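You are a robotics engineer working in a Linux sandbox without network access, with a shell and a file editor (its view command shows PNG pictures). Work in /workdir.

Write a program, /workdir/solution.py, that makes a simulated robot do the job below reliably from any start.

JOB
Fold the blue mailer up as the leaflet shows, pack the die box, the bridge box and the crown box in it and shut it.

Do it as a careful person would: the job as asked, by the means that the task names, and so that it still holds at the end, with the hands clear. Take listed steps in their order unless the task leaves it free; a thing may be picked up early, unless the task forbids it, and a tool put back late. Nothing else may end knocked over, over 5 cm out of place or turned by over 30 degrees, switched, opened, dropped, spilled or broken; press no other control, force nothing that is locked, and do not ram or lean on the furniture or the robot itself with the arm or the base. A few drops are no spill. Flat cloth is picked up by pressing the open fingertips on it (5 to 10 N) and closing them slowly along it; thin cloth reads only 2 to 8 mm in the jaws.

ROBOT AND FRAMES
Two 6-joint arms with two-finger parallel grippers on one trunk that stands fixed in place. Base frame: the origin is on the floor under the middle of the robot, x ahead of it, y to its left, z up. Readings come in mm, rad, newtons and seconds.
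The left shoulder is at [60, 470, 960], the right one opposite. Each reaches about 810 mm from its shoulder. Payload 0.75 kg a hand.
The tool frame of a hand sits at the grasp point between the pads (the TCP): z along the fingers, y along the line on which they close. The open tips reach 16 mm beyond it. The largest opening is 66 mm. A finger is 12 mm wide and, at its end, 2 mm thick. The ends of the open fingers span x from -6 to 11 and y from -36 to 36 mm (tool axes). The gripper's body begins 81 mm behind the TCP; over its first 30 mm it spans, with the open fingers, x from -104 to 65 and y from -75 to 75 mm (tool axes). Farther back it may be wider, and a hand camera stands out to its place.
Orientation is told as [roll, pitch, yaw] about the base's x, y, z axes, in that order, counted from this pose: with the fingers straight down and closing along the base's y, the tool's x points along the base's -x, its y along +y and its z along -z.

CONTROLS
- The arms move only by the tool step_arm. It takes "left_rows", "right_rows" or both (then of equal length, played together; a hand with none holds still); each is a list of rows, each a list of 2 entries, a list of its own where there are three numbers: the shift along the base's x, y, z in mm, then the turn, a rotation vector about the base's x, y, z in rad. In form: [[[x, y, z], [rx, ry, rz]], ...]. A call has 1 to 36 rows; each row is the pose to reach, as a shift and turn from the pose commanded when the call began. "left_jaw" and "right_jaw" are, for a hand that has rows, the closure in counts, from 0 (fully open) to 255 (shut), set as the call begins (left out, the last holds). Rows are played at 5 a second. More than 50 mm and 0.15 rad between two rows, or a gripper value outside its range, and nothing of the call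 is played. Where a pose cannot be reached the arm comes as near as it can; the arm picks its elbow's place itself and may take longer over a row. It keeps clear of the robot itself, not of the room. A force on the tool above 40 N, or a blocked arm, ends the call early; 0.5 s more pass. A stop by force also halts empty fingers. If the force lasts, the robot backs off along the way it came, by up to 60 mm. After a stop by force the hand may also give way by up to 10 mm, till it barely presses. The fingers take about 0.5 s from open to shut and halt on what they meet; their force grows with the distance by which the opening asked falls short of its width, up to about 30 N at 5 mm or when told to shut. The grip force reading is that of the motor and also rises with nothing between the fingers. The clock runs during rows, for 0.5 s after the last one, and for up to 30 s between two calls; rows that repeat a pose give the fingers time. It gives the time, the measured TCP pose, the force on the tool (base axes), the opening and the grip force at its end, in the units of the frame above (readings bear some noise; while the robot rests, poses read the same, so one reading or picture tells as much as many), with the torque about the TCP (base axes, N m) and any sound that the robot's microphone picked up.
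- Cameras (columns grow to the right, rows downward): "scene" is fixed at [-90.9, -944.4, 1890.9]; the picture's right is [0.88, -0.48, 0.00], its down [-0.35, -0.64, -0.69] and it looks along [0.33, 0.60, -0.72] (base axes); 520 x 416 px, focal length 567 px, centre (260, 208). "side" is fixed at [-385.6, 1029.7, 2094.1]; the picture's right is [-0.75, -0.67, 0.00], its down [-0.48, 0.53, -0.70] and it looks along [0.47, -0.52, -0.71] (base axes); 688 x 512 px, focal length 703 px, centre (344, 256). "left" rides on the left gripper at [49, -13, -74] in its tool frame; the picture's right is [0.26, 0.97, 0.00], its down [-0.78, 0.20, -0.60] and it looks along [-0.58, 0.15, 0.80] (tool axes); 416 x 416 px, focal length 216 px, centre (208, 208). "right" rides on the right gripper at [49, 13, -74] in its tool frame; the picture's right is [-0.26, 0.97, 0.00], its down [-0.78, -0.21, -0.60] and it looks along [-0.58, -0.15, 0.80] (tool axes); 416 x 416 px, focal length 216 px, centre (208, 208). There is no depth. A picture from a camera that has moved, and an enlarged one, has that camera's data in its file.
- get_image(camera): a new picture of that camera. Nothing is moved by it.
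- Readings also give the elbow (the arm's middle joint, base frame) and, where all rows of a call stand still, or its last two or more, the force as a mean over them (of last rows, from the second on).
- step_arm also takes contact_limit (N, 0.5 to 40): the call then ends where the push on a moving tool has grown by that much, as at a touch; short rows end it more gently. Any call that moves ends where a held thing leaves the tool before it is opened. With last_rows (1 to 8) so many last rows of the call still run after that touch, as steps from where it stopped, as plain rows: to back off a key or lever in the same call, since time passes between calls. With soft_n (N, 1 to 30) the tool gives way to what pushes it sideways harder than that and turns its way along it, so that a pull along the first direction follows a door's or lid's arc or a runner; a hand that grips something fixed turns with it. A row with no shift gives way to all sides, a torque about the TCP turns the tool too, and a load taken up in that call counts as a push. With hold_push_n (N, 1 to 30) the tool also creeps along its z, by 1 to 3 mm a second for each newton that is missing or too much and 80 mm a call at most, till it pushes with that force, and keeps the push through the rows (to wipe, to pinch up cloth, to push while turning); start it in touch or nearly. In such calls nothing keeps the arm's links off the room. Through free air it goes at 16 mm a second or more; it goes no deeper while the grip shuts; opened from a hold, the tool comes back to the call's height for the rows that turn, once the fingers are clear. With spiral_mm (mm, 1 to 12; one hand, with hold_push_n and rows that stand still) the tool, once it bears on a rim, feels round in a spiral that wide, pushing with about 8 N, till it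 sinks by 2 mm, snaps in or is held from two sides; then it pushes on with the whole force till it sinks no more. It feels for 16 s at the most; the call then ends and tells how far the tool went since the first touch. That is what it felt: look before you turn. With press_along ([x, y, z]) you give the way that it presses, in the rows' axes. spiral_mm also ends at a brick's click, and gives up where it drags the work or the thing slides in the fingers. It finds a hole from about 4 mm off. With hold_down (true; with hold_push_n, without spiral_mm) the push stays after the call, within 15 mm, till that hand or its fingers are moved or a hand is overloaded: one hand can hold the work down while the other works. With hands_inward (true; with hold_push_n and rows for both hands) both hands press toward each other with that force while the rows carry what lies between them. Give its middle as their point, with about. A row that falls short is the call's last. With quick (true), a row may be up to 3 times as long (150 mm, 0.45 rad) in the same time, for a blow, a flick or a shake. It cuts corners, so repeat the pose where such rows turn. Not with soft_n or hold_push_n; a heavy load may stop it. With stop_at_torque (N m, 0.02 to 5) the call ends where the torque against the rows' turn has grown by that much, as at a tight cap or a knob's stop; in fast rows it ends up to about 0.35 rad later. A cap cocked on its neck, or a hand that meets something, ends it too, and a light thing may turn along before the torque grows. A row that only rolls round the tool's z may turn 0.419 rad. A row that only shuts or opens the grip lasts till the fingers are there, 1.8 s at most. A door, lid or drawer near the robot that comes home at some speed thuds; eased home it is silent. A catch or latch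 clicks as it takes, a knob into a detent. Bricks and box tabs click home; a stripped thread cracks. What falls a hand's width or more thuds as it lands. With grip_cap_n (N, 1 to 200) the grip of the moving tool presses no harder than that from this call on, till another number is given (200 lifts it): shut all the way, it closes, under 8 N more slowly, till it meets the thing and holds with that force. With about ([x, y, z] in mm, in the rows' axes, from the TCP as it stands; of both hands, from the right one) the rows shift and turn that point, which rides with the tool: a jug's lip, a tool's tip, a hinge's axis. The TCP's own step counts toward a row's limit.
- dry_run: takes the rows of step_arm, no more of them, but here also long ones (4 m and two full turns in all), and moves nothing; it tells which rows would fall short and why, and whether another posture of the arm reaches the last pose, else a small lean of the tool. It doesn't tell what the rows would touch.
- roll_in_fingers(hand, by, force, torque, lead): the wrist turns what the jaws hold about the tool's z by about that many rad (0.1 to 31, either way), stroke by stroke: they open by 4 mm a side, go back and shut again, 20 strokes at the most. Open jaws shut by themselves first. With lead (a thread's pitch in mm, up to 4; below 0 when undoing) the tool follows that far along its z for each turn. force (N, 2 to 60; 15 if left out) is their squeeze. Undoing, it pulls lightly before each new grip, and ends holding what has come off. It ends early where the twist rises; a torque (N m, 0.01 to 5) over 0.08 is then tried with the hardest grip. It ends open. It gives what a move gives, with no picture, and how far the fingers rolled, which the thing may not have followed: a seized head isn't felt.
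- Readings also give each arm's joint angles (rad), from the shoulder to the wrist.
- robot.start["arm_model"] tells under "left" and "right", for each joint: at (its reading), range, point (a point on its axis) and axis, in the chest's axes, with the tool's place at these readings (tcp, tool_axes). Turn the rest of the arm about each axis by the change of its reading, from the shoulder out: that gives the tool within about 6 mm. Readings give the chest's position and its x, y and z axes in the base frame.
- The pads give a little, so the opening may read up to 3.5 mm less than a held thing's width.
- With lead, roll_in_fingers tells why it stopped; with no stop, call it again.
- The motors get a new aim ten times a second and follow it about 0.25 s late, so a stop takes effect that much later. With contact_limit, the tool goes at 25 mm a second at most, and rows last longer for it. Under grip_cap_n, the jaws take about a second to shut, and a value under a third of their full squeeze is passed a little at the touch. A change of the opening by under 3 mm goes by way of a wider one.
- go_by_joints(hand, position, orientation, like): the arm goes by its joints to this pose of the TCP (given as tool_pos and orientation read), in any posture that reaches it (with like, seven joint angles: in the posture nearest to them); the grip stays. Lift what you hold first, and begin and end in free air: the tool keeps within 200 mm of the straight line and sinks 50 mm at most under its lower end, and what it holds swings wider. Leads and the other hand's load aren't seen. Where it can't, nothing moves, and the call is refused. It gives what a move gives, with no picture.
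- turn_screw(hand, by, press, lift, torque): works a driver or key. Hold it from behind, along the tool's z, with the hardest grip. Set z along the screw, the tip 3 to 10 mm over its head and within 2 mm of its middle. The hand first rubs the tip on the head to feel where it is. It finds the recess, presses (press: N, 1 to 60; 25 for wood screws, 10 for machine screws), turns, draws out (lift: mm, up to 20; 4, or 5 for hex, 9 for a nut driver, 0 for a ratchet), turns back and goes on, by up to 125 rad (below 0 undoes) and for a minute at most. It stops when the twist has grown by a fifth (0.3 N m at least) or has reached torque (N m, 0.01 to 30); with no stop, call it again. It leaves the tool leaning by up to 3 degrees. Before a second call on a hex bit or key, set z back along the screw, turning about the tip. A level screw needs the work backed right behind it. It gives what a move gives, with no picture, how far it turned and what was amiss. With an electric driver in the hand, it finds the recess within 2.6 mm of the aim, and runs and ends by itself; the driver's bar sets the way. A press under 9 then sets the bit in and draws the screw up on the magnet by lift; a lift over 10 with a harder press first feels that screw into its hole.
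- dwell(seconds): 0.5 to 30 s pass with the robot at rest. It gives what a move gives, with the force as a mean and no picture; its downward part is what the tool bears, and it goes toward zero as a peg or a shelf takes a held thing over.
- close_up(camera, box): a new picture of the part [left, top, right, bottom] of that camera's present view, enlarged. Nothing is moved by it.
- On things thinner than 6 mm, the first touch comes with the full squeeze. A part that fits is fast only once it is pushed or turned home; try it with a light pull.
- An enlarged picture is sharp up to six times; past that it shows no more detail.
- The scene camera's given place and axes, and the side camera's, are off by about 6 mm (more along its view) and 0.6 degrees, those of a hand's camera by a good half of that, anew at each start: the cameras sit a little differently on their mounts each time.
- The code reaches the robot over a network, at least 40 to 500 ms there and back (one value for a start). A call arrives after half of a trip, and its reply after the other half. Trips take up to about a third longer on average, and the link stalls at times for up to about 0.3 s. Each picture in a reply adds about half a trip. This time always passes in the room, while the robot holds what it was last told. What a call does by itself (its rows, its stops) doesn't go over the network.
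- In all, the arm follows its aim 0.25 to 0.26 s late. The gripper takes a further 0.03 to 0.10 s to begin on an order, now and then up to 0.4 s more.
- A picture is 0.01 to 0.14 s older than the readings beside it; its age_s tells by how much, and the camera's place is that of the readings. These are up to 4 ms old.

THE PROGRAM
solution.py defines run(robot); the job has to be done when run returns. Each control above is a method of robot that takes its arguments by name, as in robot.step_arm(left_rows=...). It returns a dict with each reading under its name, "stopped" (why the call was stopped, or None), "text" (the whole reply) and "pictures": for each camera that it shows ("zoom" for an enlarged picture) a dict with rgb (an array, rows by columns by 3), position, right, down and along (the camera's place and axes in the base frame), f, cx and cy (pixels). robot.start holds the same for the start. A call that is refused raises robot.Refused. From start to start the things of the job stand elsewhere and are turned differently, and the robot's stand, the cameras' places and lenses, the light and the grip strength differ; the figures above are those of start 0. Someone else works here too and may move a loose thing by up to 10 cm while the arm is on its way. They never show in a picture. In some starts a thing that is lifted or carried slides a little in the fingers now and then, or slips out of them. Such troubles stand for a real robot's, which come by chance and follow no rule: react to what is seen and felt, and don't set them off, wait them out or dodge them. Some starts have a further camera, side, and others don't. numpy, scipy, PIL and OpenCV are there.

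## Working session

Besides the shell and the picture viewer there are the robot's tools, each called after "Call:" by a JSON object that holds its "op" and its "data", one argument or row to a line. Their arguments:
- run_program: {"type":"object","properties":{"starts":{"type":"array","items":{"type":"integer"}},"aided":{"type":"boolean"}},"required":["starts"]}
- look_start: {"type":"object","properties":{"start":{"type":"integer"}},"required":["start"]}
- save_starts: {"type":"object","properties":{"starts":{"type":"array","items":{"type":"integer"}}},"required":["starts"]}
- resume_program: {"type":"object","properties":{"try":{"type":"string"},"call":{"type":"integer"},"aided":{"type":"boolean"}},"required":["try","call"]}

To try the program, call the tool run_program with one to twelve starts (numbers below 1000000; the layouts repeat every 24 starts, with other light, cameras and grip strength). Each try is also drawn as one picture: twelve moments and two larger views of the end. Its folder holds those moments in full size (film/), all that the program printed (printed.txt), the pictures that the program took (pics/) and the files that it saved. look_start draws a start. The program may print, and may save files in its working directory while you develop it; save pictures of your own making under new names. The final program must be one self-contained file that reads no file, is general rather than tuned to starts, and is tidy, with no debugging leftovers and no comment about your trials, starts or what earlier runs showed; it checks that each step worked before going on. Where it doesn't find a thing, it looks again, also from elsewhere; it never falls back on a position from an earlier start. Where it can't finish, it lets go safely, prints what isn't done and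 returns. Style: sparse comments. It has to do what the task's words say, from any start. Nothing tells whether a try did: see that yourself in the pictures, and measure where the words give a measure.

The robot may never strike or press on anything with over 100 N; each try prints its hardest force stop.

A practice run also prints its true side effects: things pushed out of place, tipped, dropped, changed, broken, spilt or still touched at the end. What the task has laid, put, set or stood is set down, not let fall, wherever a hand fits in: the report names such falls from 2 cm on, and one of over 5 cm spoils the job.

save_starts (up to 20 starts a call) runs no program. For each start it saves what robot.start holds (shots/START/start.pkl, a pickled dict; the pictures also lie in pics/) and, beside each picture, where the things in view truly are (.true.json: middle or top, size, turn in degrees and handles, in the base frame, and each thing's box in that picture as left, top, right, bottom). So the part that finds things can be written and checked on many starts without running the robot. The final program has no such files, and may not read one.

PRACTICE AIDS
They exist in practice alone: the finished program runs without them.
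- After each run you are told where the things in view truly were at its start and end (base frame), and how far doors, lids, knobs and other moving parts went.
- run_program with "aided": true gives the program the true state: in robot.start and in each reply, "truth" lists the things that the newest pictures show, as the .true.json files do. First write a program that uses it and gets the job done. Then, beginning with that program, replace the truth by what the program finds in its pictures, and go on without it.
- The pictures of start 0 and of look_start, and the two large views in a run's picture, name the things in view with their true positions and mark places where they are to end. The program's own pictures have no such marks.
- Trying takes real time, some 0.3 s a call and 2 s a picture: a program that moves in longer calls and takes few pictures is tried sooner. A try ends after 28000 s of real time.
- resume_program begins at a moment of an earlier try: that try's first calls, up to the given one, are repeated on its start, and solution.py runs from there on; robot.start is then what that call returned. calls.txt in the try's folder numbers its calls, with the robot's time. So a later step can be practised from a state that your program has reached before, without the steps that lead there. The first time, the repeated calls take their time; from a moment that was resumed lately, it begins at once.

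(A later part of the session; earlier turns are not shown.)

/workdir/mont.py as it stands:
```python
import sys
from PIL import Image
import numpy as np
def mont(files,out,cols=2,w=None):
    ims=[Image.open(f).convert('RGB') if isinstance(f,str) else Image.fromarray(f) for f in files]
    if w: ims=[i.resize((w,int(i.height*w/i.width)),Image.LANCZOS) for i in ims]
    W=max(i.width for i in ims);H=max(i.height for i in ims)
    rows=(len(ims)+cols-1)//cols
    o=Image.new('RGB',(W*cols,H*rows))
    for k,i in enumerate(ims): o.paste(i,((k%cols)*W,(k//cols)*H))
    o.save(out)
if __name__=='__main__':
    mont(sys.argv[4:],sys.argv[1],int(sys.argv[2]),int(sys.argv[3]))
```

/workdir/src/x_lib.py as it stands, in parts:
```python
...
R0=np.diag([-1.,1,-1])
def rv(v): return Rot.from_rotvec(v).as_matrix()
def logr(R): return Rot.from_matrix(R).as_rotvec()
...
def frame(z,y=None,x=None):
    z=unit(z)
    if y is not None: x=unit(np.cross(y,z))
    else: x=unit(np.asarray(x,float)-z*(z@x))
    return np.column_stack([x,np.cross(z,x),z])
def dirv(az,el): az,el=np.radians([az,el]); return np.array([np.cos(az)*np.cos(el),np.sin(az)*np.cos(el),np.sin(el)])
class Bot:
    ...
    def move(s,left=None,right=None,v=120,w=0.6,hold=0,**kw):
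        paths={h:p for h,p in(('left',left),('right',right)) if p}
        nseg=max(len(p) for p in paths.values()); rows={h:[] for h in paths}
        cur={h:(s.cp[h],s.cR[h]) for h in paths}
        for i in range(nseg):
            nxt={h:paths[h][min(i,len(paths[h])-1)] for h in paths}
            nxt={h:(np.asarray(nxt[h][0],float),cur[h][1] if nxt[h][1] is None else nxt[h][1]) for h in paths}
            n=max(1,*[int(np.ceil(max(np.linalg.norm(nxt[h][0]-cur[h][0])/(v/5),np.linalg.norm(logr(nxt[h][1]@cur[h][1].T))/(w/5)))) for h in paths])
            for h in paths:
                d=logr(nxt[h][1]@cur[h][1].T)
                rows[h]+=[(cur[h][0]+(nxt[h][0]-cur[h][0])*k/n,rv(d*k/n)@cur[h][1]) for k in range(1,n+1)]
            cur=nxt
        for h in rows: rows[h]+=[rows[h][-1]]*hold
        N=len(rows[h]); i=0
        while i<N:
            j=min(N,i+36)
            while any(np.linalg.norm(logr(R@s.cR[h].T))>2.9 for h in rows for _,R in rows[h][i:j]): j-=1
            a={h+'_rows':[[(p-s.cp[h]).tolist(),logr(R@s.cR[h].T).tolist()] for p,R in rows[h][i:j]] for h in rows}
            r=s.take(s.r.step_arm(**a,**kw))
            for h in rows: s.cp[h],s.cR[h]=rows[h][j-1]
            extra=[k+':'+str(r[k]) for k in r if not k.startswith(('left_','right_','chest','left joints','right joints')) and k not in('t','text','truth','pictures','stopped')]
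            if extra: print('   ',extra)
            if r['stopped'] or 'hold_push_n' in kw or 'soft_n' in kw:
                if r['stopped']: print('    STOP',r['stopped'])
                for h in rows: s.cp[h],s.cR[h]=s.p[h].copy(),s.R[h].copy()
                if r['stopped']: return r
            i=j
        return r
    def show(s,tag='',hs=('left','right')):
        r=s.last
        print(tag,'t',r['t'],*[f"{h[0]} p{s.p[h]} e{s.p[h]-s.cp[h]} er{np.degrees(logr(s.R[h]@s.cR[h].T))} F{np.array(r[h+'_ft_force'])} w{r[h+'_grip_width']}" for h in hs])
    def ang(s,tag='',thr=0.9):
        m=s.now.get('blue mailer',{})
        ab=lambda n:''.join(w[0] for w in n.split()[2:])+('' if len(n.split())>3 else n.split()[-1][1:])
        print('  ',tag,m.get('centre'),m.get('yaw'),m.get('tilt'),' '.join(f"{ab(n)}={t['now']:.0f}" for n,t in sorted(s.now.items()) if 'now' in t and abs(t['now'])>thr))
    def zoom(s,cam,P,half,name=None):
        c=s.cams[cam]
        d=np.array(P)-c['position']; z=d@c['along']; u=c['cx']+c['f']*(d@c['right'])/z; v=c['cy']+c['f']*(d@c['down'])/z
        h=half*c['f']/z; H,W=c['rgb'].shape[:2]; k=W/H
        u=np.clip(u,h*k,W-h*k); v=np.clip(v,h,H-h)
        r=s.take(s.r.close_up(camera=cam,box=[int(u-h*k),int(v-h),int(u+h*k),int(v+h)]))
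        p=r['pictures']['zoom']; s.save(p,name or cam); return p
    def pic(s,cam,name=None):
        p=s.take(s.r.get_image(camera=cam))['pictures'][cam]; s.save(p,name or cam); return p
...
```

Call:
{"op": "run_program", "data": {
  "starts": [14],
  "aided": true
}}

```text
start 14: the program ran to its end; ended at 57 s after 41 calls; force stops 0; side effects: case mailer is still touched; picture: runs/005_start14/film.png
truly, at the start (base frame, mm): blue mailer middle [378.0, 189.0, 741.0], turned -99.0 degrees; die box middle [393.0, -116.0, 755.0], turned 88.0 degrees; blue mailer inside top [382.0, 188.0, 743.0], turned -99.0 degrees; bridge box middle [478.0, -128.0, 754.0], turned 81.0 degrees; crown box middle [557.0, -139.0, 754.0], turned 75.0 degrees; blue mailer right inner wall middle [347.0, -1.0, 741.0], turned to 0.0 degrees (shut 90.0, open 0.0); dispatch board middle [473.0, -127.0, 742.0], turned 82.0 degrees; blue mailer right wall top middle [353.0, 34.0, 741.0], turned to 0.0 degrees (shut 90.0, open 0.0); blue mailer front wall middle [290.0, 203.0, 741.0], turned to -0.0 degrees (shut 90.0, open 0.0); blue mailer right front ear middle [274.0, 94.0, 741.0], turned to -0.0 degrees (shut 90.0, open 0.0); blue mailer right outer wall middle [358.0, 69.0, 741.0], turned to -0.0 degrees (shut 90.0, open 0.0); blue mailer right back ear middle [447.0, 66.0, 741.0], turned to 0.0 degrees (shut 90.0, open 0.0); blue mailer back wall middle [466.0, 174.0, 741.0], turned to -0.0 degrees (shut 90.0, open 0.0); blue mailer left front ear middle [309.0, 311.0, 741.0], turned to -0.0 degrees (shut 90.0, open 0.0); blue mailer left outer wall middle [397.0, 308.0, 741.0], turned to -0.0 degrees (shut 90.0, open 0.0); blue mailer left back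 ear middle [482.0, 283.0, 741.0], turned to 0.0 degrees (shut 90.0, open 0.0)
truly, at the end (base frame, mm): blue mailer middle [385.0, 201.0, 741.0], turned -99.0 degrees; die box middle [393.0, -116.0, 755.0], turned 88.0 degrees; blue mailer inside top [389.0, 200.0, 743.0], turned -99.0 degrees; bridge box middle [478.0, -128.0, 754.0], turned 81.0 degrees; crown box middle [557.0, -139.0, 754.0], turned 75.0 degrees; blue mailer right outer wall middle [365.0, 82.0, 741.0], turned to 0.0 degrees (shut 90.0, open 0.0); blue mailer right wall top middle [359.0, 46.0, 742.0], turned to -0.0 degrees (shut 90.0, open 0.0); blue mailer right back ear middle [453.0, 78.0, 742.0], turned to 0.0 degrees (shut 90.0, open 0.0); blue mailer right front ear middle [280.0, 107.0, 742.0], turned to 0.0 degrees (shut 90.0, open 0.0); blue mailer front wall middle [297.0, 216.0, 742.0], turned to 0.1 degrees (shut 90.0, open 0.0); blue mailer back wall middle [473.0, 186.0, 741.0], turned to 0.0 degrees (shut 90.0, open 0.0); blue mailer right inner wall middle [353.0, 12.0, 742.0], turned to -0.0 degrees (shut 90.0, open 0.0); blue mailer left front ear middle [317.0, 324.0, 742.0], turned to -0.0 degrees (shut 90.0, open 0.0); blue mailer right lid wing middle [543.0, 72.0, 742.0], turned to 0.0 degrees (shut 90.0, open 0.0); blue mailer lid middle [559.0, 172.0, 742.0], turned to -0.0 degrees (shut 90.0, open 0.0); blue mailer left outer wall middle [405.0, 320.0, 742.0], turned to 0.1 degrees (shut 90.0, open 0.0)
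truly, parts that move: blue mailer right inner wall turns from 90 (shut) to 0 (open) degrees: 0 at the start, 0 to 0 on the way, -0 at the end; blue mailer right wall top turns from 90 (shut) to 0 (open) degrees: 0 at the start, 0 to 0 on the way, -0 at the end; blue mailer front wall turns from 90 (shut) to 0 (open) degrees: -0 at the start, -0 to 0.1 on the way, 0.1 at the end; blue mailer right front ear turns from 90 (shut) to 0 (open) degrees: -0 at the start, -0 to -0 on the way, 0 at the end; blue mailer right outer wall turns from 90 (shut) to 0 (open) degrees: -0 at the start, -0 to -0 on the way, 0 at the end; blue mailer right back ear turns from 90 (shut) to 0 (open) degrees: 0 at the start, 0 to 0 on the way, 0 at the end; blue mailer back wall turns from 90 (shut) to 0 (open) degrees: -0 at the start, -0 to -0 on the way, 0 at the end; blue mailer left front ear turns from 90 (shut) to 0 (open) degrees: -0 at the start, -0 to -0 on the way, -0 at the end
above t 3.3 l p[229.8 256.8 878.3] e[0.2 1.8 3.8] er[-0.1  0.1 -0.3] F[ 5.  -4.8 -0.3] w0.0 r p[381.7 111.3 828.9] e[-2.6 -6.7 -4.2] er[-0.6  1.4  0.4] F[ -6.3 -11.4   3.8] w0.0
    ["left hand out of reach, approached as far as the arm can:row 7 (row 7: the arm would meet the robot's body; short by 8.0 mm and 0.0 rad)"]
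under t 5.3 l p[234.5 251.6 812.3] e[-34.7   2.9  82.8] er[-0.8 -0.1 -1.1] F[-0.4 -1.7  2.9] w0.0 r p[381.8 111.8 829.2] e[-2.5 -6.2 -3.9] er[-0.3  1.3  0.6] F[-4.8 -7.4  3.6] w0.0
    [378.0, 189.0, 741.0] -99.0 0 
0 t 7.3 l p[236.3 257.7 830.9] e[-36.3   9.5  76.4] er[ 0.2  0.5 -1. ] F[-2.2 -0.6 -4.4] w0.0
    [378.0, 189.0, 741.0] -99.0 0 
15 t 8.3 l p[238.9 257.4 843.5] e[-36.4   9.6  76. ] er[ 0.2  0.5 -0.8] F[-1.9  0.2 -5. ] w0.0
    [378.0, 189.0, 741.0] -99.0 0 
30 t 9.2 l p[244.  255.2 855.7] e[-37.2   8.4  76.2] er[ 0.2  0.6 -1. ] F[-1.   0.2 -5.8] w0.0
    [378.0, 189.0, 741.0] -99.0 0 
   down [378.0, 189.0, 741.0] -99.0 0 
r t 13.1 l p[241.9 253.  820.2] e[-32.3   5.1  82.8] er[-0.9 -0.1 -0.5] F[ 2.6 -0.1  3.9] w0.0 r p[382.1 112.9 767. ] e[-2.2 -5.1 -1.1] er[-0.2  1.2  0.7] F[-5.1 -6.6  5.4] w0.0
r t 15.1 l p[241.7 253.3 820. ] e[-32.5   5.4  82.6] er[-0.9 -0.1 -0.6] F[2.6 0.  3.9] w0.0 r p[388.9 122.8 766.1] e[ 4.6  4.8 23. ] er[ 2.3 -0.2  0.3] F[-7.1 -7.3 18.2] w0.0
    [384.0, 200.0, 741.0] -99.0 0 
45 t 19.0 l p[254.  254.6 865.8] e[-35.9   9.2  75.9] er[ 0.3  0.6 -0.9] F[-1.4 -1.3 -5.9] w0.0
   held [384.0, 200.0, 741.0] -99.0 0 
   rel [384.0, 200.0, 741.0] -99.0 0 
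   3s [385.0, 200.0, 741.0] -99.0 0 
90 t 32.3 l p[288.8 248.4 882.2] e[-37.1   8.7  77.7] er[-0.3  0.4 -0.8] F[-7.2  4.3 -0.2] w0.0
   held [385.0, 201.0, 741.0] -99.0 0 
   rel [385.0, 201.0, 741.0] -99.0 0 
   3s [385.0, 201.0, 741.0] -99.0 0 
120 t 48.5 l p[312.7 244.4 875.2] e[-37.4   8.5  77.4] er[-0.   0.5 -1.1] F[-4.6  3.6  2.6] w0.0
   held [385.0, 201.0, 741.0] -99.0 0 
   rel [385.0, 201.0, 741.0] -99.0 0 
   3s [385.0, 201.0, 741.0] -99.0 0
```

```bash
cd /workdir; R=runs/005_start14; python3 mont.py pics/m1.png 3 520 $R/z00* $R/z01* $R/z06*  $R/film/11*; ls $R/film
```

```text
00_0s.png
01_5s.png
02_11s.png
03_17s.png
04_25s.png
05_30s.png
06_30s.png
07_36s.png
08_42s.png
09_48s.png
10_53s.png
11_57s.png
```

View /workdir/pics/m1.png

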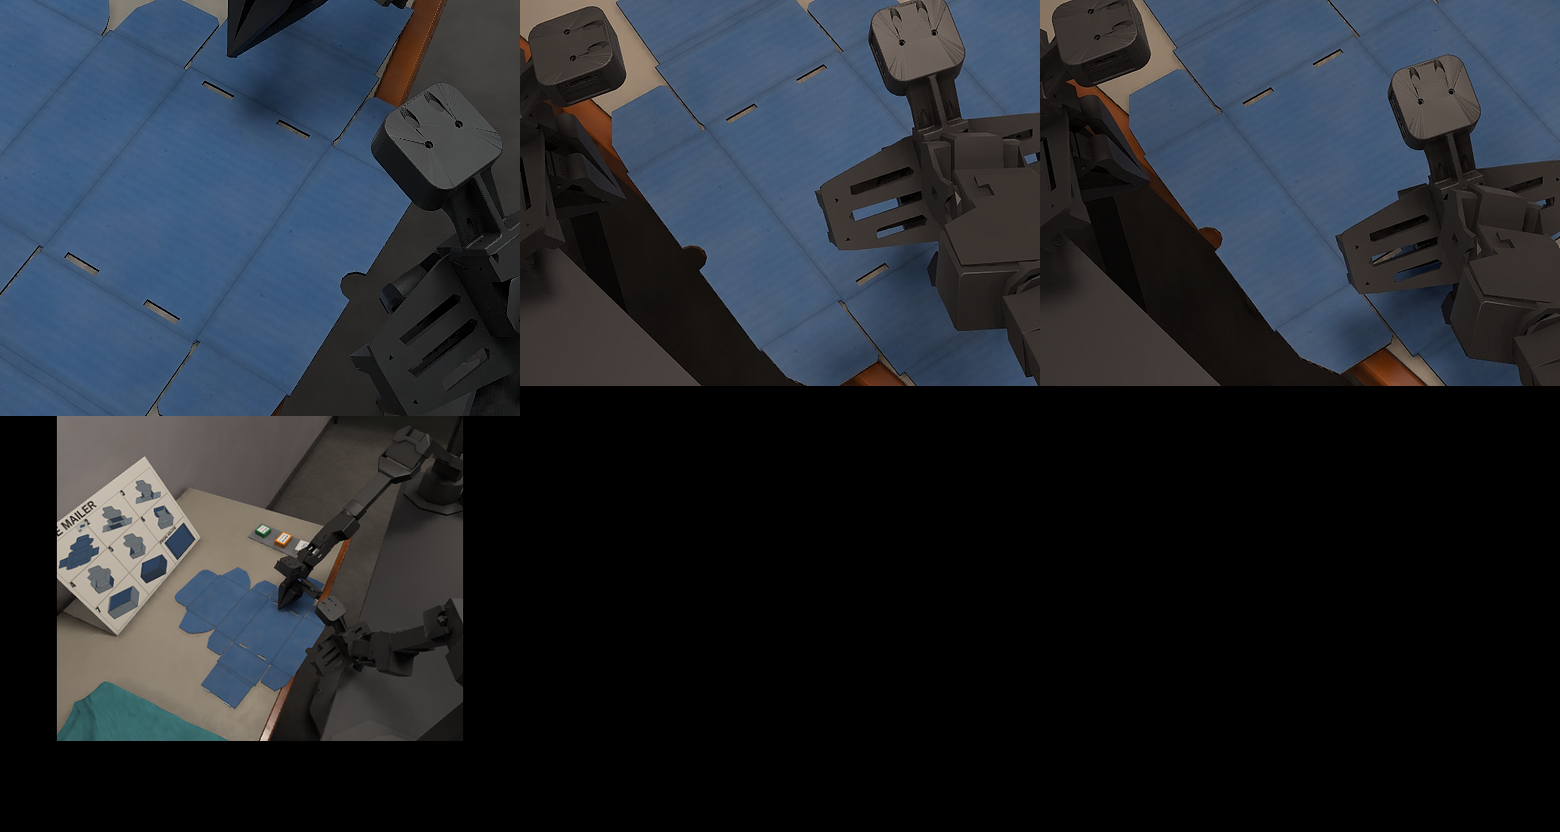

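```bash
cd /workdir; cat > src/e1.py <<'E'
def run(robot):
    b=Bot(robot)
    def dry(h,poses):
        r=robot.dry_run(**{h+'_rows':[[(np.array(p)-b.cp[h]).tolist(),logr(R@b.cR[h].T).tolist()] for p,R in poses]})
        return r['text'].replace('hand would fall short:','').replace('the arm would','')[:90]
    for y in(100,300):
      for x in(60,120,150,180,200,220,240,260):
        print(x,y,dry('left',[([x,y,900],R0)]+[([x,y,900-10*i],R0) for i in range(1,25)]))
    for el in(-70,-50,-30):
      R=frame(dirv(0,el),x=[0,0,-1])
      for x in(240,280,320):
        print(el,x,dry('left',[([x,100,900],R)]+[([x,100,900-10*i],R) for i in range(1,25)]))
E
cat src/x_lib.py src/e1.py > solution.py
```

```text
(no output)
```

Call:
{"op": "run_program", "data": {
  "starts": [0]
}}

```text
start 0: the program ran to its end; ended at 4 s after 25 calls; force stops 0; side effects: none; picture: runs/006_start0/film.png
truly, at the start (base frame, mm): blue mailer middle [394.0, 269.0, 741.0], turned -79.0 degrees; die box middle [529.0, -16.0, 755.0], turned -60.0 degrees; blue mailer inside top [398.0, 269.0, 743.0], turned -79.0 degrees; bridge box middle [452.0, -51.0, 754.0], turned -66.0 degrees; crown box middle [379.0, -84.0, 754.0], turned -72.0 degrees; blue mailer left outer wall middle [371.0, 387.0, 741.0], turned to -0.0 degrees (shut 90.0, open 0.0); blue mailer left back ear middle [459.0, 393.0, 741.0], turned to 0.0 degrees (shut 90.0, open 0.0); blue mailer back wall middle [482.0, 286.0, 741.0], turned to -0.0 degrees (shut 90.0, open 0.0); blue mailer left wall top middle [364.0, 423.0, 741.0], turned to 0.0 degrees (shut 90.0, open 0.0); blue mailer left front ear middle [287.0, 360.0, 741.0], turned to -0.0 degrees (shut 90.0, open 0.0); blue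 mailer front wall middle [307.0, 252.0, 741.0], turned to 0.0 degrees (shut 90.0, open 0.0); blue mailer left inner wall middle [357.0, 457.0, 741.0], turned to 0.0 degrees (shut 90.0, open 0.0); blue mailer left lid wing middle [548.0, 401.0, 741.0], turned to 0.0 degrees (shut 90.0, open 0.0); blue mailer lid middle [567.0, 302.0, 741.0], turned to -0.0 degrees (shut 90.0, open 0.0); blue mailer right outer wall middle [417.0, 150.0, 741.0], turned to -0.0 degrees (shut 90.0, open 0.0); blue mailer right back ear middle [501.0, 177.0, 741.0], turned to 0.0 degrees (shut 90.0, open 0.0)
truly, at the end (base frame, mm): blue mailer middle [394.0, 269.0, 741.0], turned -79.0 degrees; die box middle [529.0, -16.0, 755.0], turned -60.0 degrees; blue mailer inside top [398.0, 269.0, 743.0], turned -79.0 degrees; bridge box middle [452.0, -51.0, 754.0], turned -66.0 degrees; crown box middle [379.0, -84.0, 754.0], turned -72.0 degrees; blue mailer left outer wall middle [371.0, 387.0, 741.0], turned to -0.0 degrees (shut 90.0, open 0.0); blue mailer left back ear middle [459.0, 393.0, 741.0], turned to 0.0 degrees (shut 90.0, open 0.0); blue mailer back wall middle [482.0, 286.0, 741.0], turned to -0.0 degrees (shut 90.0, open 0.0); blue mailer left wall top middle [364.0, 423.0, 741.0], turned to 0.0 degrees (shut 90.0, open 0.0); blue mailer left front ear middle [287.0, 360.0, 741.0], turned to -0.0 degrees (shut 90.0, open 0.0); blue mailer front wall middle [307.0, 252.0, 741.0], turned to 0.0 degrees (shut 90.0, open 0.0); blue mailer left inner wall middle [357.0, 457.0, 741.0], turned to 0.0 degrees (shut 90.0, open 0.0); blue mailer left lid wing middle [548.0, 401.0, 741.0], turned to 0.0 degrees (shut 90.0, open 0.0); blue mailer lid middle [567.0, 302.0, 741.0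], turned to -0.0 degrees (shut 90.0, open 0.0); blue mailer right outer wall middle [417.0, 150.0, 741.0], turned to -0.0 degrees (shut 90.0, open 0.0); blue mailer right back ear middle [501.0, 177.0, 741.0], turned to 0.0 degrees (shut 90.0, open 0.0)
truly, parts that move: blue mailer left outer wall turns from 90 (shut) to 0 (open) degrees: -0 at the start, -0 to -0 on the way, -0 at the end; blue mailer left back ear turns from 90 (shut) to 0 (open) degrees: 0 at the start, 0 to 0 on the way, 0 at the end; blue mailer back wall turns from 90 (shut) to 0 (open) degrees: -0 at the start, -0 to -0 on the way, -0 at the end; blue mailer left wall top turns from 90 (shut) to 0 (open) degrees: 0 at the start, 0 to 0 on the way, 0 at the end; blue mailer left front ear turns from 90 (shut) to 0 (open) degrees: -0 at the start, -0 to -0 on the way, -0 at the end; blue mailer front wall turns from 90 (shut) to 0 (open) degrees: 0 at the start, 0 to 0 on the way, 0 at the end; blue mailer left inner wall turns from 90 (shut) to 0 (open) degrees: 0 at the start, 0 to 0 on the way, 0 at the end; blue mailer left lid wing turns from 90 (shut) to 0 (open) degrees: 0 at the start, 0 to 0 on the way, 0 at the end
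60 100 left  row 7, 8, 9, 10, 11, 12, 13, 14, 15, 16, 17, 18, 19, 20, 21, 22, 23, 24, 25 (row 7: 
120 100 left  row 7, 8, 9, 10, 11, 12, 13, 14, 15, 16, 17, 18, 19, 20, 21, 22, 23, 24, 25 (row 7: 
150 100 left  row 7, 8, 9, 10, 11, 12, 13, 14, 15, 16, 17, 18, 19, 20, 21, 22, 23, 24, 25 (row 7: 
180 100 left  row 7, 8, 9, 10, 11, 12, 13, 14, 15, 16, 17, 18, 19, 20, 21, 22, 23, 24, 25 (row 7: 
200 100 left  row 13, 14, 15, 16, 17, 18, 19, 20, 21, 22, 23, 24, 25 (row 13:  meet the robot's bo
220 100 left  row 16, 17, 18, 19, 20, 21, 22, 23, 24, 25 (row 16:  meet the robot's body; short by
240 100 left  row 17, 18, 19, 20, 21, 22, 23, 24, 25 (row 17:  meet the robot's body; short by 10.
260 100 every row is in reach
60 300 left  row 7, 8, 9, 10, 11, 12, 13, 14, 15, 16, 17, 18, 19, 20, 21, 22, 23, 24, 25 (row 7: 
120 300 left  row 7, 8, 9, 10, 11, 12, 13, 14, 15, 16, 17, 18, 19, 20, 21, 22, 23, 24, 25 (row 7: 
150 300 left  row 7, 8, 9, 10, 11, 12, 13, 14, 15, 16, 17, 18, 19, 20, 21, 22, 23, 24, 25 (row 7: 
180 300 left  row 7, 8, 9, 10, 11, 12, 13, 14, 15, 16, 17, 18, 19, 20, 21, 22, 23, 24, 25 (row 7: 
200 300 left  row 13, 14, 15, 16, 17, 18, 19, 20, 21, 22, 23, 24, 25 (row 13:  meet the robot's bo
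220 300 left  row 16, 17, 18, 19, 20, 21, 22, 23, 24, 25 (row 16:  meet the robot's body; short by
240 300 left  row 17, 18, 19, 20, 21, 22, 23, 24, 25 (row 17:  meet the robot's body; short by 10.
260 300 every row is in reach
-70 240 left  row 13, 14, 15, 16, 17, 18, 19, 20, 21, 22, 23, 24, 25 (row 13:  meet the robot's bo
-70 280 every row is in reach
-70 320 every row is in reach
-50 240 left  row 10, 11, 12, 13, 14, 15, 16, 17, 18, 19, 20, 21, 22, 23, 24, 25 (row 10:  meet th
-50 280 left  row 11, 12, 13, 14, 17, 18, 19, 20, 21, 22, 23, 24, 25 (row 11:  meet the robot's bo
-50 320 left  row 20, 21, 22, 23, 24, 25 (row 20:  meet the robot's body; short by 6.0 mm and 0.0 
-30 240 left  row 7, 8, 9, 10, 11, 12, 13, 14, 15, 16, 17, 18, 19, 20, 21, 22, 23, 24, 25 (row 7: 
-30 280 left  row 7, 8, 9, 10, 11, 12, 13, 14, 15, 16, 17, 18, 19, 20, 21, 22, 23, 24, 25 (row 7: 
-30 320 left  row 12, 13, 14, 15, 16, 17, 18, 19, 20, 21, 22, 23, 24, 25 (row 12:  meet the robot'
```

```bash
cd /workdir; cat runs/$(ls runs | tail -1)/printed.txt | cut -c1-110 | head -12
```

```text
60 100 left  row 7, 8, 9, 10, 11, 12, 13, 14, 15, 16, 17, 18, 19, 20, 21, 22, 23, 24, 25 (row 7: 
120 100 left  row 7, 8, 9, 10, 11, 12, 13, 14, 15, 16, 17, 18, 19, 20, 21, 22, 23, 24, 25 (row 7: 
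150 100 left  row 7, 8, 9, 10, 11, 12, 13, 14, 15, 16, 17, 18, 19, 20, 21, 22, 23, 24, 25 (row 7: 
180 100 left  row 7, 8, 9, 10, 11, 12, 13, 14, 15, 16, 17, 18, 19, 20, 21, 22, 23, 24, 25 (row 7: 
200 100 left  row 13, 14, 15, 16, 17, 18, 19, 20, 21, 22, 23, 24, 25 (row 13:  meet the robot's bo
220 100 left  row 16, 17, 18, 19, 20, 21, 22, 23, 24, 25 (row 16:  meet the robot's body; short by
240 100 left  row 17, 18, 19, 20, 21, 22, 23, 24, 25 (row 17:  meet the robot's body; short by 10.
260 100 every row is in reach
60 300 left  row 7, 8, 9, 10, 11, 12, 13, 14, 15, 16, 17, 18, 19, 20, 21, 22, 23, 24, 25 (row 7: 
120 300 left  row 7, 8, 9, 10, 11, 12, 13, 14, 15, 16, 17, 18, 19, 20, 21, 22, 23, 24, 25 (row 7: 
150 300 left  row 7, 8, 9, 10, 11, 12, 13, 14, 15, 16, 17, 18, 19, 20, 21, 22, 23, 24, 25 (row 7: 
180 300 left  row 7, 8, 9, 10, 11, 12, 13, 14, 15, 16, 17, 18, 19, 20, 21, 22, 23, 24, 25 (row 7: 
```

```bash
cd /workdir
cat > src/e1.py <<'E'
def run(robot):
    b=Bot(robot); m=b.truth['blue mailer']; a=np.radians(m['yaw']+90); az=m['yaw']+90
    B=rv([0,0,a]); c=np.array([*m['centre'][:2],740.]); W=lambda u,v,z:c+B@[u,v,z]
    U,V,Z=B.T
    def tip(P,R,y=0): return (P-R@[2.5,y,16],R)
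    Rr=frame(dirv(62,-65),x=[0,0,-1])
    Rl=frame(dirv(az-90,-40),x=-U); yl=34*np.sign(-Rl[2,1]); print(Rl,yl)
    b.move(left=[tip(W(0,245,100),Rl,yl)],right=[tip(W(0,0,80),Rr)],left_jaw=0,right_jaw=255); b.show('above')
    b.pic('left'); b.pic('right'); b.zoom('scene',W(0,100,0),200)
    b.move(left=[tip(W(0,245,25),Rl,yl)],right=[tip(W(0,0,25),Rr)],v=60); b.show('near')
    b.move(right=[tip(W(0,0,-15),Rr)],v=15,contact_limit=6); b.show('r',['right']); b.ang()
    b.move(right=[(b.cp['right'],None)],hold=5,hold_push_n=12,hold_down=True,press_along=[0,0,-1]); b.show('r',['right']); b.ang()
    b.move(left=[tip(W(0,245,-15),Rl,yl)],v=15,contact_limit=5); b.show('l',['left']); b.ang()
    b.pic('left');b.zoom('scene',W(0,220,0),50)
    for i in range(6):
        b.move(left=[(b.cp['left']-7*V,None)],v=15); b.show('push',['left']); b.ang()
    b.pic('left');b.zoom('scene',W(0,220,0),50)
    for i in range(6):
        b.move(left=[(b.cp['left']+5*Z,None)],v=15); b.show('up',['left']); b.ang()
    b.pic('left');b.zoom('scene',W(0,220,0),100)
E
cat src/x_lib.py src/e1.py > solution.py
```

```text
(no output)
```

Call:
{"op": "run_program", "data": {
  "starts": [16],
  "aided": true
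}}

```text
start 16: the program ran to its end; ended at 29 s after 26 calls; force stops 0; side effects: case mailer is still touched; picture: runs/007_start16/film.png
truly, at the start (base frame, mm): blue mailer middle [342.0, 73.0, 741.0], turned -102.0 degrees; die box middle [645.0, -190.0, 755.0], turned -90.0 degrees; blue mailer inside top [346.0, 72.0, 743.0], turned -102.0 degrees; bridge box middle [560.0, -182.0, 754.0], turned -96.0 degrees; crown box middle [480.0, -174.0, 754.0], turned -102.0 degrees; blue mailer front wall middle [255.0, 91.0, 741.0], turned to 0.0 degrees (shut 90.0, open 0.0); blue mailer back wall middle [430.0, 55.0, 741.0], turned to -0.0 degrees (shut 90.0, open 0.0); blue mailer left outer wall middle [367.0, 192.0, 741.0], turned to -0.0 degrees (shut 90.0, open 0.0); blue mailer left front ear middle [279.0, 199.0, 741.0], turned to -0.0 degrees (shut 90.0, open 0.0); blue mailer left back ear middle [450.0, 163.0, 741.0], turned to 0.0 degrees (shut 90.0, open 0.0); blue mailer left wall top middle [374.0, 227.0, 741.0], turned to 0.0 degrees (shut 90.0, open 0.0); blue mailer right outer wall middle [318.0, -45.0, 741.0], turned to -0.0 degrees (shut 90.0, open 0.0); blue mailer right front ear middle [234.0, -17.0, 741.0], turned to -0.0 degrees (shut 90.0, open 0.0); blue mailer right back ear middle [406.0, -52.0, 741.0], turned to 0.0 degrees (shut 90.0, open 0.0); dispatch board middle [565.0, -182.0, 742.0], turned -96.0 degrees; blue mailer left inner wall middle [381.0, 261.0, 741.0], turned to 0.0 degrees (shut 90.0, open 0.0)
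truly, at the end (base frame, mm): blue mailer middle [346.0, 81.0, 741.0], turned -102.0 degrees; die box middle [645.0, -190.0, 755.0], turned -90.0 degrees; blue mailer inside top [350.0, 81.0, 743.0], turned -102.0 degrees; bridge box middle [560.0, -182.0, 754.0], turned -96.0 degrees; crown box middle [480.0, -174.0, 754.0], turned -102.0 degrees; blue mailer front wall middle [260.0, 100.0, 742.0], turned to 0.0 degrees (shut 90.0, open 0.0); blue mailer left inner wall middle [386.0, 269.0, 742.0], turned to -0.0 degrees (shut 90.0, open 0.0); blue mailer back wall middle [434.0, 63.0, 741.0], turned to 0.0 degrees (shut 90.0, open 0.0); blue mailer left wall top middle [379.0, 235.0, 742.0], turned to -0.0 degrees (shut 90.0, open 0.0); blue mailer left outer wall middle [371.0, 200.0, 741.0], turned to 0.0 degrees (shut 90.0, open 0.0); blue mailer right outer wall middle [322.0, -37.0, 741.0], turned to 0.0 degrees (shut 90.0, open 0.0); blue mailer right front ear middle [238.0, -8.0, 742.0], turned to 0.0 degrees (shut 90.0, open 0.0); blue mailer right back ear middle [410.0, -44.0, 741.0], turned to 0.0 degrees (shut 90.0, open 0.0); blue mailer left front ear middle [283.0, 207.0, 742.0], turned to 0.0 degrees (shut 90.0, open 0.0); blue mailer left back ear middle [455.0, 171.0, 741.0], turned to 0.0 degrees (shut 90.0, open 0.0); blue mailer right wall top middle [314.0, -72.0, 742.0], turned to -0.0 degrees (shut 90.0, open 0.0)
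truly, parts that move: blue mailer front wall turns from 90 (shut) to 0 (open) degrees: 0 at the start, 0 to 0 on the way, 0 at the end; blue mailer back wall turns from 90 (shut) to 0 (open) degrees: -0 at the start, -0 to -0 on the way, 0 at the end; blue mailer left outer wall turns from 90 (shut) to 0 (open) degrees: -0 at the start, -0 to -0 on the way, 0 at the end; blue mailer left front ear turns from 90 (shut) to 0 (open) degrees: -0 at the start, -0 to -0 on the way, 0 at the end; blue mailer left back ear turns from 90 (shut) to 0 (open) degrees: 0 at the start, 0 to 0 on the way, 0 at the end; blue mailer left wall top turns from 90 (shut) to 0 (open) degrees: 0 at the start, 0 to 0 on the way, -0 at the end; blue mailer right outer wall turns from 90 (shut) to 0 (open) degrees: -0 at the start, -0 to -0 on the way, 0 at the end; blue mailer right front ear turns from 90 (shut) to 0 (open) degrees: -0 at the start, -0 to -0 on the way, 0 at the end
as much as was asked; the commanded pose now lies on the row's line, as far along as the tool got"]
    STOP stopped in row 11 (right hand): the force on the tool changed by as much as was asked; the commanded pose now lies on the row's line, as far along as the tool got
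r t 9.8 r p[341.7  65.5 759.5] e[0. 0. 0.] er[0. 0. 0.] F[-2.  -1.7  1. ] w0.0
    [343.0, 74.0, 741.0] -102.0 0 
r t 11.7 r p[344.7  71.4 759.2] e[0. 0. 0.] er[0. 0. 0.] F[ -6.1 -11.3  14.3] w0.0
    [346.0, 80.0, 741.0] -102.0 0 
    ["stopped in row 4 (left hand):the force on the tool changed by as much as was asked; the commanded pose now lies on the row's line, as far along as the tool got"]
    STOP stopped in row 4 (left hand): the force on the tool changed by as much as was asked; the commanded pose now lies on the row's line, as far along as the tool got
l t 13.2 l p[390.8 302.4 801.2] e[0. 0. 0.] er[0. 0. 0.] F[-0.1 -0.2 -3.9] w65.7
    [346.0, 80.0, 741.0] -102.0 0 
push t 15.3 l p[390.9 298.3 801.1] e[ 1.6  2.7 -0.1] er[-0.  -0.1 -0. ] F[ 5.8  1.4 -4.5] w65.7
    [346.0, 80.0, 741.0] -102.0 0 
push t 16.5 l p[389.3 291.1 800.8] e[ 1.4  2.4 -0.4] er[ 0.  -0.   0.1] F[ 7.4  1.5 -4.2] w65.7
    [346.0, 81.0, 741.0] -102.0 0 
push t 17.8 l p[387.6 284.1 800.4] e[ 1.2  2.2 -0.8] er[ 0.   0.1 -0.1] F[ 7.2  0.2 -6.3] w65.7
    [346.0, 81.0, 741.0] -102.0 0 
push t 19.1 l p[386.5 278.2 799.8] e[ 1.5  3.2 -1.4] er[0.  0.1 0.1] F[ 7.   0.2 -5.7] w65.7
    [346.0, 81.0, 741.0] -102.0 0 
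push t 20.3 l p[384.3 270.7 800.1] e[ 0.8  2.5 -1.1] er[0.  0.1 0. ] F[ 8.1  0.  -5.9] w65.7
    [346.0, 81.0, 741.0] -102.0 0 
push t 21.6 l p[382.9 262.9 800.8] e[ 0.8  1.6 -0.4] er[0.  0.1 0. ] F[ 5.7  0.1 -4.7] w65.7
    [346.0, 81.0, 741.0] -102.0 0 
up t 23.4 l p[383.4 262.8 803.2] e[ 1.3  1.5 -3. ] er[0.1 0.1 0.3] F[ 3.9  0.8 -6.7] w65.7
    [346.0, 81.0, 741.0] -102.0 0 
up t 24.4 l p[383.7 262.7 809.4] e[ 1.6  1.4 -1.8] er[0.1 0.1 0.2] F[ 4.8  0.  -6.2] w65.7
    [346.0, 81.0, 741.0] -102.0 0 
up t 25.5 l p[384.  262.7 812.9] e[ 1.9  1.4 -3.3] er[0.1 0.1 0.1] F[ 4.8 -1.2 -6.4] w65.7
    [346.0, 81.0, 741.0] -102.0 0 
up t 26.5 l p[384.5 262.8 820.1] e[ 2.4  1.5 -1.1] er[ 0.1 -0.   0.2] F[ 8.3 -0.3 -6.3] w65.7
    [346.0, 81.0, 741.0] -102.0 0 
up t 27.6 l p[384.3 262.5 825.8] e[ 2.2  1.2 -0.4] er[ 0.1 -0.   0.2] F[ 6.6 -0.4 -7. ] w65.7
    [346.0, 81.0, 741.0] -102.0 0 
up t 28.6 l p[384.5 262.6 829.4] e[ 2.4  1.3 -1.8] er[ 0.1 -0.   0.2] F[ 7.4 -1.6 -5.6] w65.7
    [346.0, 81.0, 741.0] -102.0 0
```

```bash
cd /workdir
python3 - <<'E'
s=open('src/e1.py').read()
s=s.replace("b.move(left=[tip(W(0,245,-15),Rl,yl)],v=15,contact_limit=5); b.show('l',['left']); b.ang()","""for z in(10,5,0,-5):
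        b.move(left=[tip(W(0,252,z),Rl,yl)],v=30); b.show('l',['left'])""")
s=s.replace("b.show('push',['left']); b.ang()","b.show('push',['left']); b.ang(thr=0.2)").replace("b.show('up',['left']); b.ang()","b.show('up',['left']); b.ang(thr=0.2)")
open('src/e1.py','w').write(s)
s=open('src/x_lib.py').read()
s=s.replace("if extra: print('   ',extra)","if extra and not r['stopped']: print('   ',extra)").replace("print('    STOP',r['stopped'])","print('    STOP',r['stopped'][:90])")
open('src/x_lib.py','w').write(s)
E
cat src/x_lib.py src/e1.py > solution.py
```

```text
(no output)
```

Call:
{"op": "run_program", "data": {
  "starts": [16],
  "aided": true
}}

```text
start 16: the program ran to its end; ended at 32 s after 29 calls; force stops 0; side effects: case mailer is still touched; picture: runs/008_start16/film.png
truly, at the start (base frame, mm): blue mailer middle [342.0, 73.0, 741.0], turned -102.0 degrees; die box middle [645.0, -190.0, 755.0], turned -90.0 degrees; blue mailer inside top [346.0, 72.0, 743.0], turned -102.0 degrees; bridge box middle [560.0, -182.0, 754.0], turned -96.0 degrees; crown box middle [480.0, -174.0, 754.0], turned -102.0 degrees; blue mailer front wall middle [255.0, 91.0, 741.0], turned to 0.0 degrees (shut 90.0, open 0.0); blue mailer back wall middle [430.0, 55.0, 741.0], turned to -0.0 degrees (shut 90.0, open 0.0); blue mailer left outer wall middle [367.0, 192.0, 741.0], turned to -0.0 degrees (shut 90.0, open 0.0); blue mailer left front ear middle [279.0, 199.0, 741.0], turned to -0.0 degrees (shut 90.0, open 0.0); blue mailer left back ear middle [450.0, 163.0, 741.0], turned to 0.0 degrees (shut 90.0, open 0.0); blue mailer left wall top middle [374.0, 227.0, 741.0], turned to 0.0 degrees (shut 90.0, open 0.0); blue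 mailer right outer wall middle [318.0, -45.0, 741.0], turned to -0.0 degrees (shut 90.0, open 0.0); blue mailer right front ear middle [234.0, -17.0, 741.0], turned to -0.0 degrees (shut 90.0, open 0.0); blue mailer right back ear middle [406.0, -52.0, 741.0], turned to 0.0 degrees (shut 90.0, open 0.0); dispatch board middle [565.0, -182.0, 742.0], turned -96.0 degrees; blue mailer left inner wall middle [381.0, 261.0, 741.0], turned to 0.0 degrees (shut 90.0, open 0.0)
truly, at the end (base frame, mm): blue mailer middle [347.0, 82.0, 741.0], turned -102.0 degrees; die box middle [645.0, -190.0, 755.0], turned -90.0 degrees; blue mailer inside top [351.0, 81.0, 743.0], turned -102.0 degrees; bridge box middle [560.0, -182.0, 754.0], turned -96.0 degrees; crown box middle [480.0, -174.0, 754.0], turned -102.0 degrees; blue mailer left inner wall middle [386.0, 270.0, 742.0], turned to 0.0 degrees (shut 90.0, open 0.0); blue mailer left wall top middle [379.0, 235.0, 742.0], turned to -0.0 degrees (shut 90.0, open 0.0); blue mailer front wall middle [260.0, 100.0, 742.0], turned to 0.0 degrees (shut 90.0, open 0.0); blue mailer back wall middle [434.0, 63.0, 741.0], turned to 0.0 degrees (shut 90.0, open 0.0); blue mailer left outer wall middle [371.0, 200.0, 741.0], turned to 0.0 degrees (shut 90.0, open 0.0); blue mailer right outer wall middle [322.0, -37.0, 741.0], turned to 0.0 degrees (shut 90.0, open 0.0); blue mailer left front ear middle [283.0, 207.0, 742.0], turned to 0.0 degrees (shut 90.0, open 0.0); blue mailer left back ear middle [455.0, 171.0, 742.0], turned to 0.0 degrees (shut 90.0, open 0.0); blue mailer right front ear middle [238.0, -8.0, 742.0], turned to 0.0 degrees (shut 90.0, open 0.0); blue mailer right back ear middle [410.0, -44.0, 742.0],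 turned to 0.0 degrees (shut 90.0, open 0.0); blue mailer right wall top middle [314.0, -72.0, 742.0], turned to -0.0 degrees (shut 90.0, open 0.0)
truly, parts that move: blue mailer front wall turns from 90 (shut) to 0 (open) degrees: 0 at the start, 0 to 0 on the way, 0 at the end; blue mailer back wall turns from 90 (shut) to 0 (open) degrees: -0 at the start, -0 to -0 on the way, 0 at the end; blue mailer left outer wall turns from 90 (shut) to 0 (open) degrees: -0 at the start, -0 to -0 on the way, 0 at the end; blue mailer left front ear turns from 90 (shut) to 0 (open) degrees: -0 at the start, -0 to -0 on the way, 0 at the end; blue mailer left back ear turns from 90 (shut) to 0 (open) degrees: 0 at the start, 0 to 0 on the way, 0 at the end; blue mailer left wall top turns from 90 (shut) to 0 (open) degrees: 0 at the start, 0 to 0 on the way, -0 at the end; blue mailer right outer wall turns from 90 (shut) to 0 (open) degrees: -0 at the start, -0 to -0 on the way, 0 at the end; blue mailer right front ear turns from 90 (shut) to 0 (open) degrees: -0 at the start, -0 to -0 on the way, 0 at the end
65.7 r p[339.1  60.4 829.2] e[-0.8 -8.6 -6.4] er[-0.6  1.  -0. ] F[ -6.  -11.6   2.1] w0.0
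near t 7.0 l p[392.1 302.4 807.3] e[-1.3 -0.3  6. ] er[-1.1  0.1  0.3] F[1.  0.  2.4] w65.7 r p[342.   65.4 781.9] e[ 2.1 -3.6  1.3] er[0.2 0.5 0. ] F[0.1 1.  3.8] w0.0
    STOP stopped in row 11 (right hand): the force on the tool changed by as much as was asked; the
r t 9.9 r p[342.3  66.4 759.5] e[0. 0. 0.] er[0. 0. 0.] F[-1.3 -0.3 -0.4] w0.0
    [343.0, 75.0, 741.0] -102.0 0 
r t 11.8 r p[345.1  72.  759.2] e[0. 0. 0.] er[0. 0. 0.] F[ -5.8 -10.6  13.4] w0.0
    [346.0, 80.0, 741.0] -102.0 0 
l t 13.1 l p[389.8 308.  794.1] e[-5.  -1.6  7.8] er[-1.1  0.5 -0. ] F[-6.2  0.1  4.8] w65.7
l t 13.9 l p[390.  308.4 788.4] e[-4.8 -1.2  7.1] er[-1.1  0.5 -0. ] F[-6.8 -0.6  3.9] w65.7
l t 14.8 l p[390.3 308.5 784.6] e[-4.5 -1.1  8.3] er[-1.2  0.4  0.1] F[-6.   0.2  3.7] w65.7
l t 15.6 l p[389.9 308.2 780. ] e[-4.9 -1.4  8.7] er[-1.1  0.5  0.1] F[-5.8  0.4  5. ] w65.7
push t 17.7 l p[392.  304.9 779.2] e[-1.4  2.2  7.9] er[-1.1 -0.1  0.6] F[-1.1  0.9  3.6] w65.7
    [346.0, 81.0, 741.0] -102.0 0 
push t 18.9 l p[391.8 297.8 779. ] e[-0.1  1.9  7.7] er[-1.2 -0.3  0.3] F[ 3.6  1.1 -0.4] w65.7
    [346.0, 81.0, 741.0] -102.0 0 
push t 20.2 l p[391.3 289.8 778.7] e[0.8 0.8 7.4] er[-1.2 -0.4  0.4] F[3.6 1.5 0.7] w65.7
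    [346.0, 81.0, 741.0] -102.0 0 
push t 21.4 l p[389.8 283.2 778.3] e[0.8 1.  7. ] er[-1.2 -0.4  0.3] F[3.2 0.2 0. ] w65.7
    [346.0, 81.0, 741.0] -102.0 0 
push t 22.7 l p[388.9 277.7 778.3] e[1.3 2.4 7. ] er[-1.2 -0.2  0.4] F[3.8 1.1 0.8] w65.7
    [346.0, 81.0, 741.0] -102.0 0 
push t 23.9 l p[388.  270.5 778. ] e[1.9 2.  6.7] er[-1.2 -0.4  0.6] F[4.9 0.2 0.8] w65.9
    [346.0, 81.0, 741.0] -102.0 0 
up t 25.7 l p[385.2 269.9 778.2] e[-0.9  1.4  1.9] er[-1.1  0.2  0.7] F[ 6.5  0.4 -7.4] w66.0
    [346.0, 82.0, 741.0] -102.0 0 
up t 26.8 l p[385.3 270.2 783.2] e[-0.8  1.7  1.9] er[-0.9  0.3  0.6] F[ 7.  -0.4 -7.7] w66.0
    [347.0, 82.0, 741.0] -102.0 0 
up t 27.8 l p[384.8 270.2 787.6] e[-1.3  1.7  1.3] er[-1.   0.2  0.5] F[ 6.  -1.  -8.3] w66.0
    [347.0, 82.0, 741.0] -102.0 0 
up t 28.9 l p[385.5 269.7 793.2] e[-0.6  1.2  1.9] er[-0.9  0.3  0.6] F[ 5.6 -0.9 -7.2] w66.0
    [347.0, 82.0, 741.0] -102.0 0 
up t 30.0 l p[385.5 270.1 796.8] e[-0.6  1.6  0.5] er[-0.9  0.4  0.6] F[ 5.9  0.3 -7.3] w66.0
    [347.0, 82.0, 741.0] -102.0 0 
up t 31.0 l p[386.  269.8 801.9] e[-0.1  1.3  0.6] er[-0.9  0.3  0.6] F[ 6.  -0.4 -7.2] w66.0
    [347.0, 82.0, 741.0] -102.0 0
```

```bash
cd /workdir; R=runs/$(ls runs | tail -1); python3 mont.py pics/m1.png 3 460 $R/z0[3-8]*
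```

```text
(no output)
```

View /workdir/pics/m1.png

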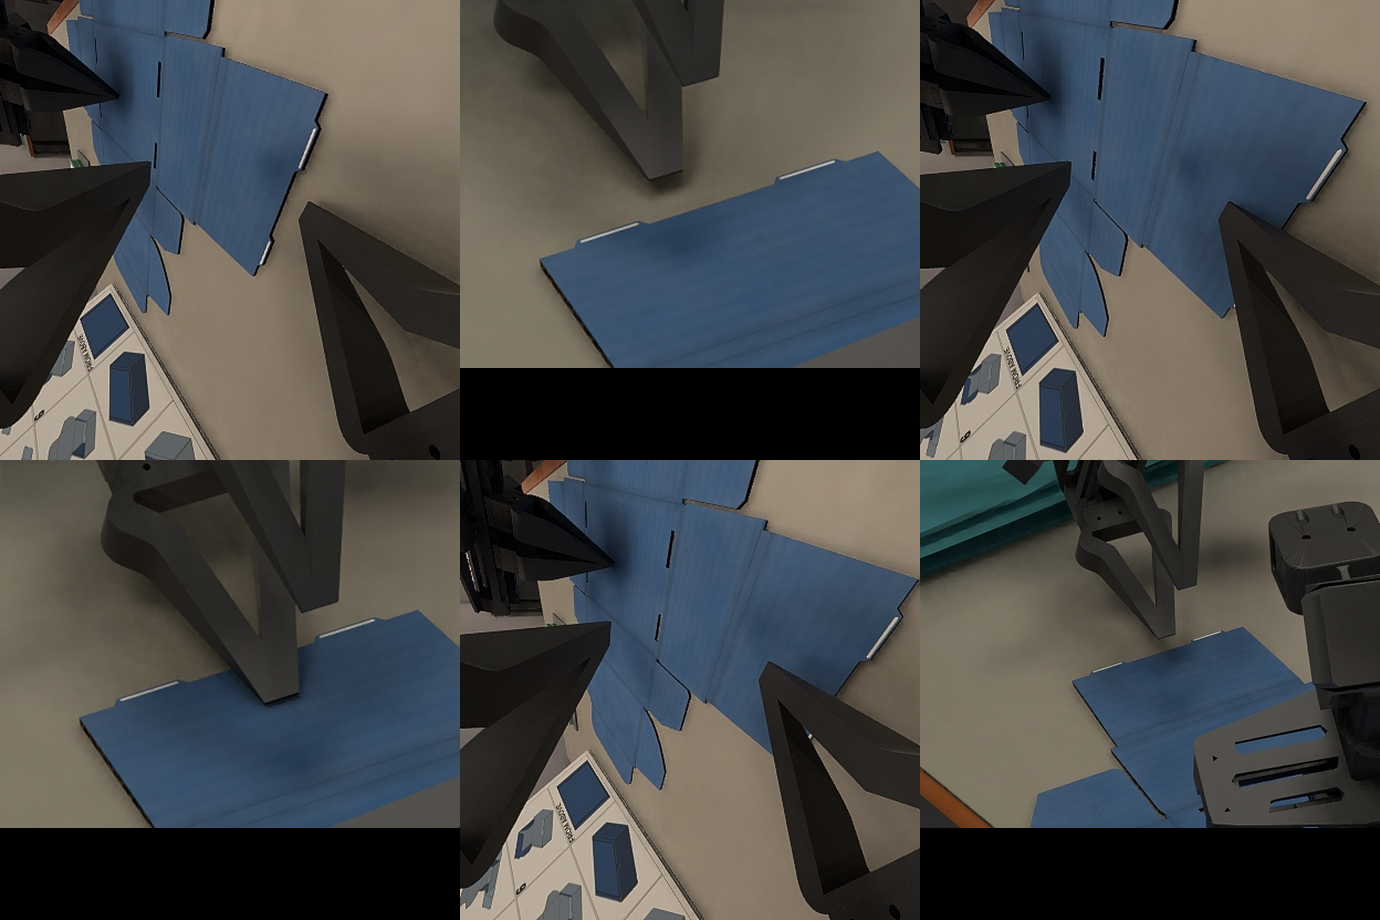

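```bash
cd /workdir; python3 - <<'E'
s=open('src/e1.py').read()
s=s.replace("for z in(10,5,0,-5):","for z in(-5,-10,-15,-20):").replace("for i in range(6):\n        b.move(left=[(b.cp['left']+5*Z","for i in range(8):\n        b.move(left=[(b.cp['left']+5*Z")
s=s.replace("b.pic('left'); b.pic('right'); b.zoom('scene',W(0,100,0),200)","")
open('src/e1.py','w').write(s)
E
cat src/x_lib.py src/e1.py > solution.py
```

```text
(no output)
```

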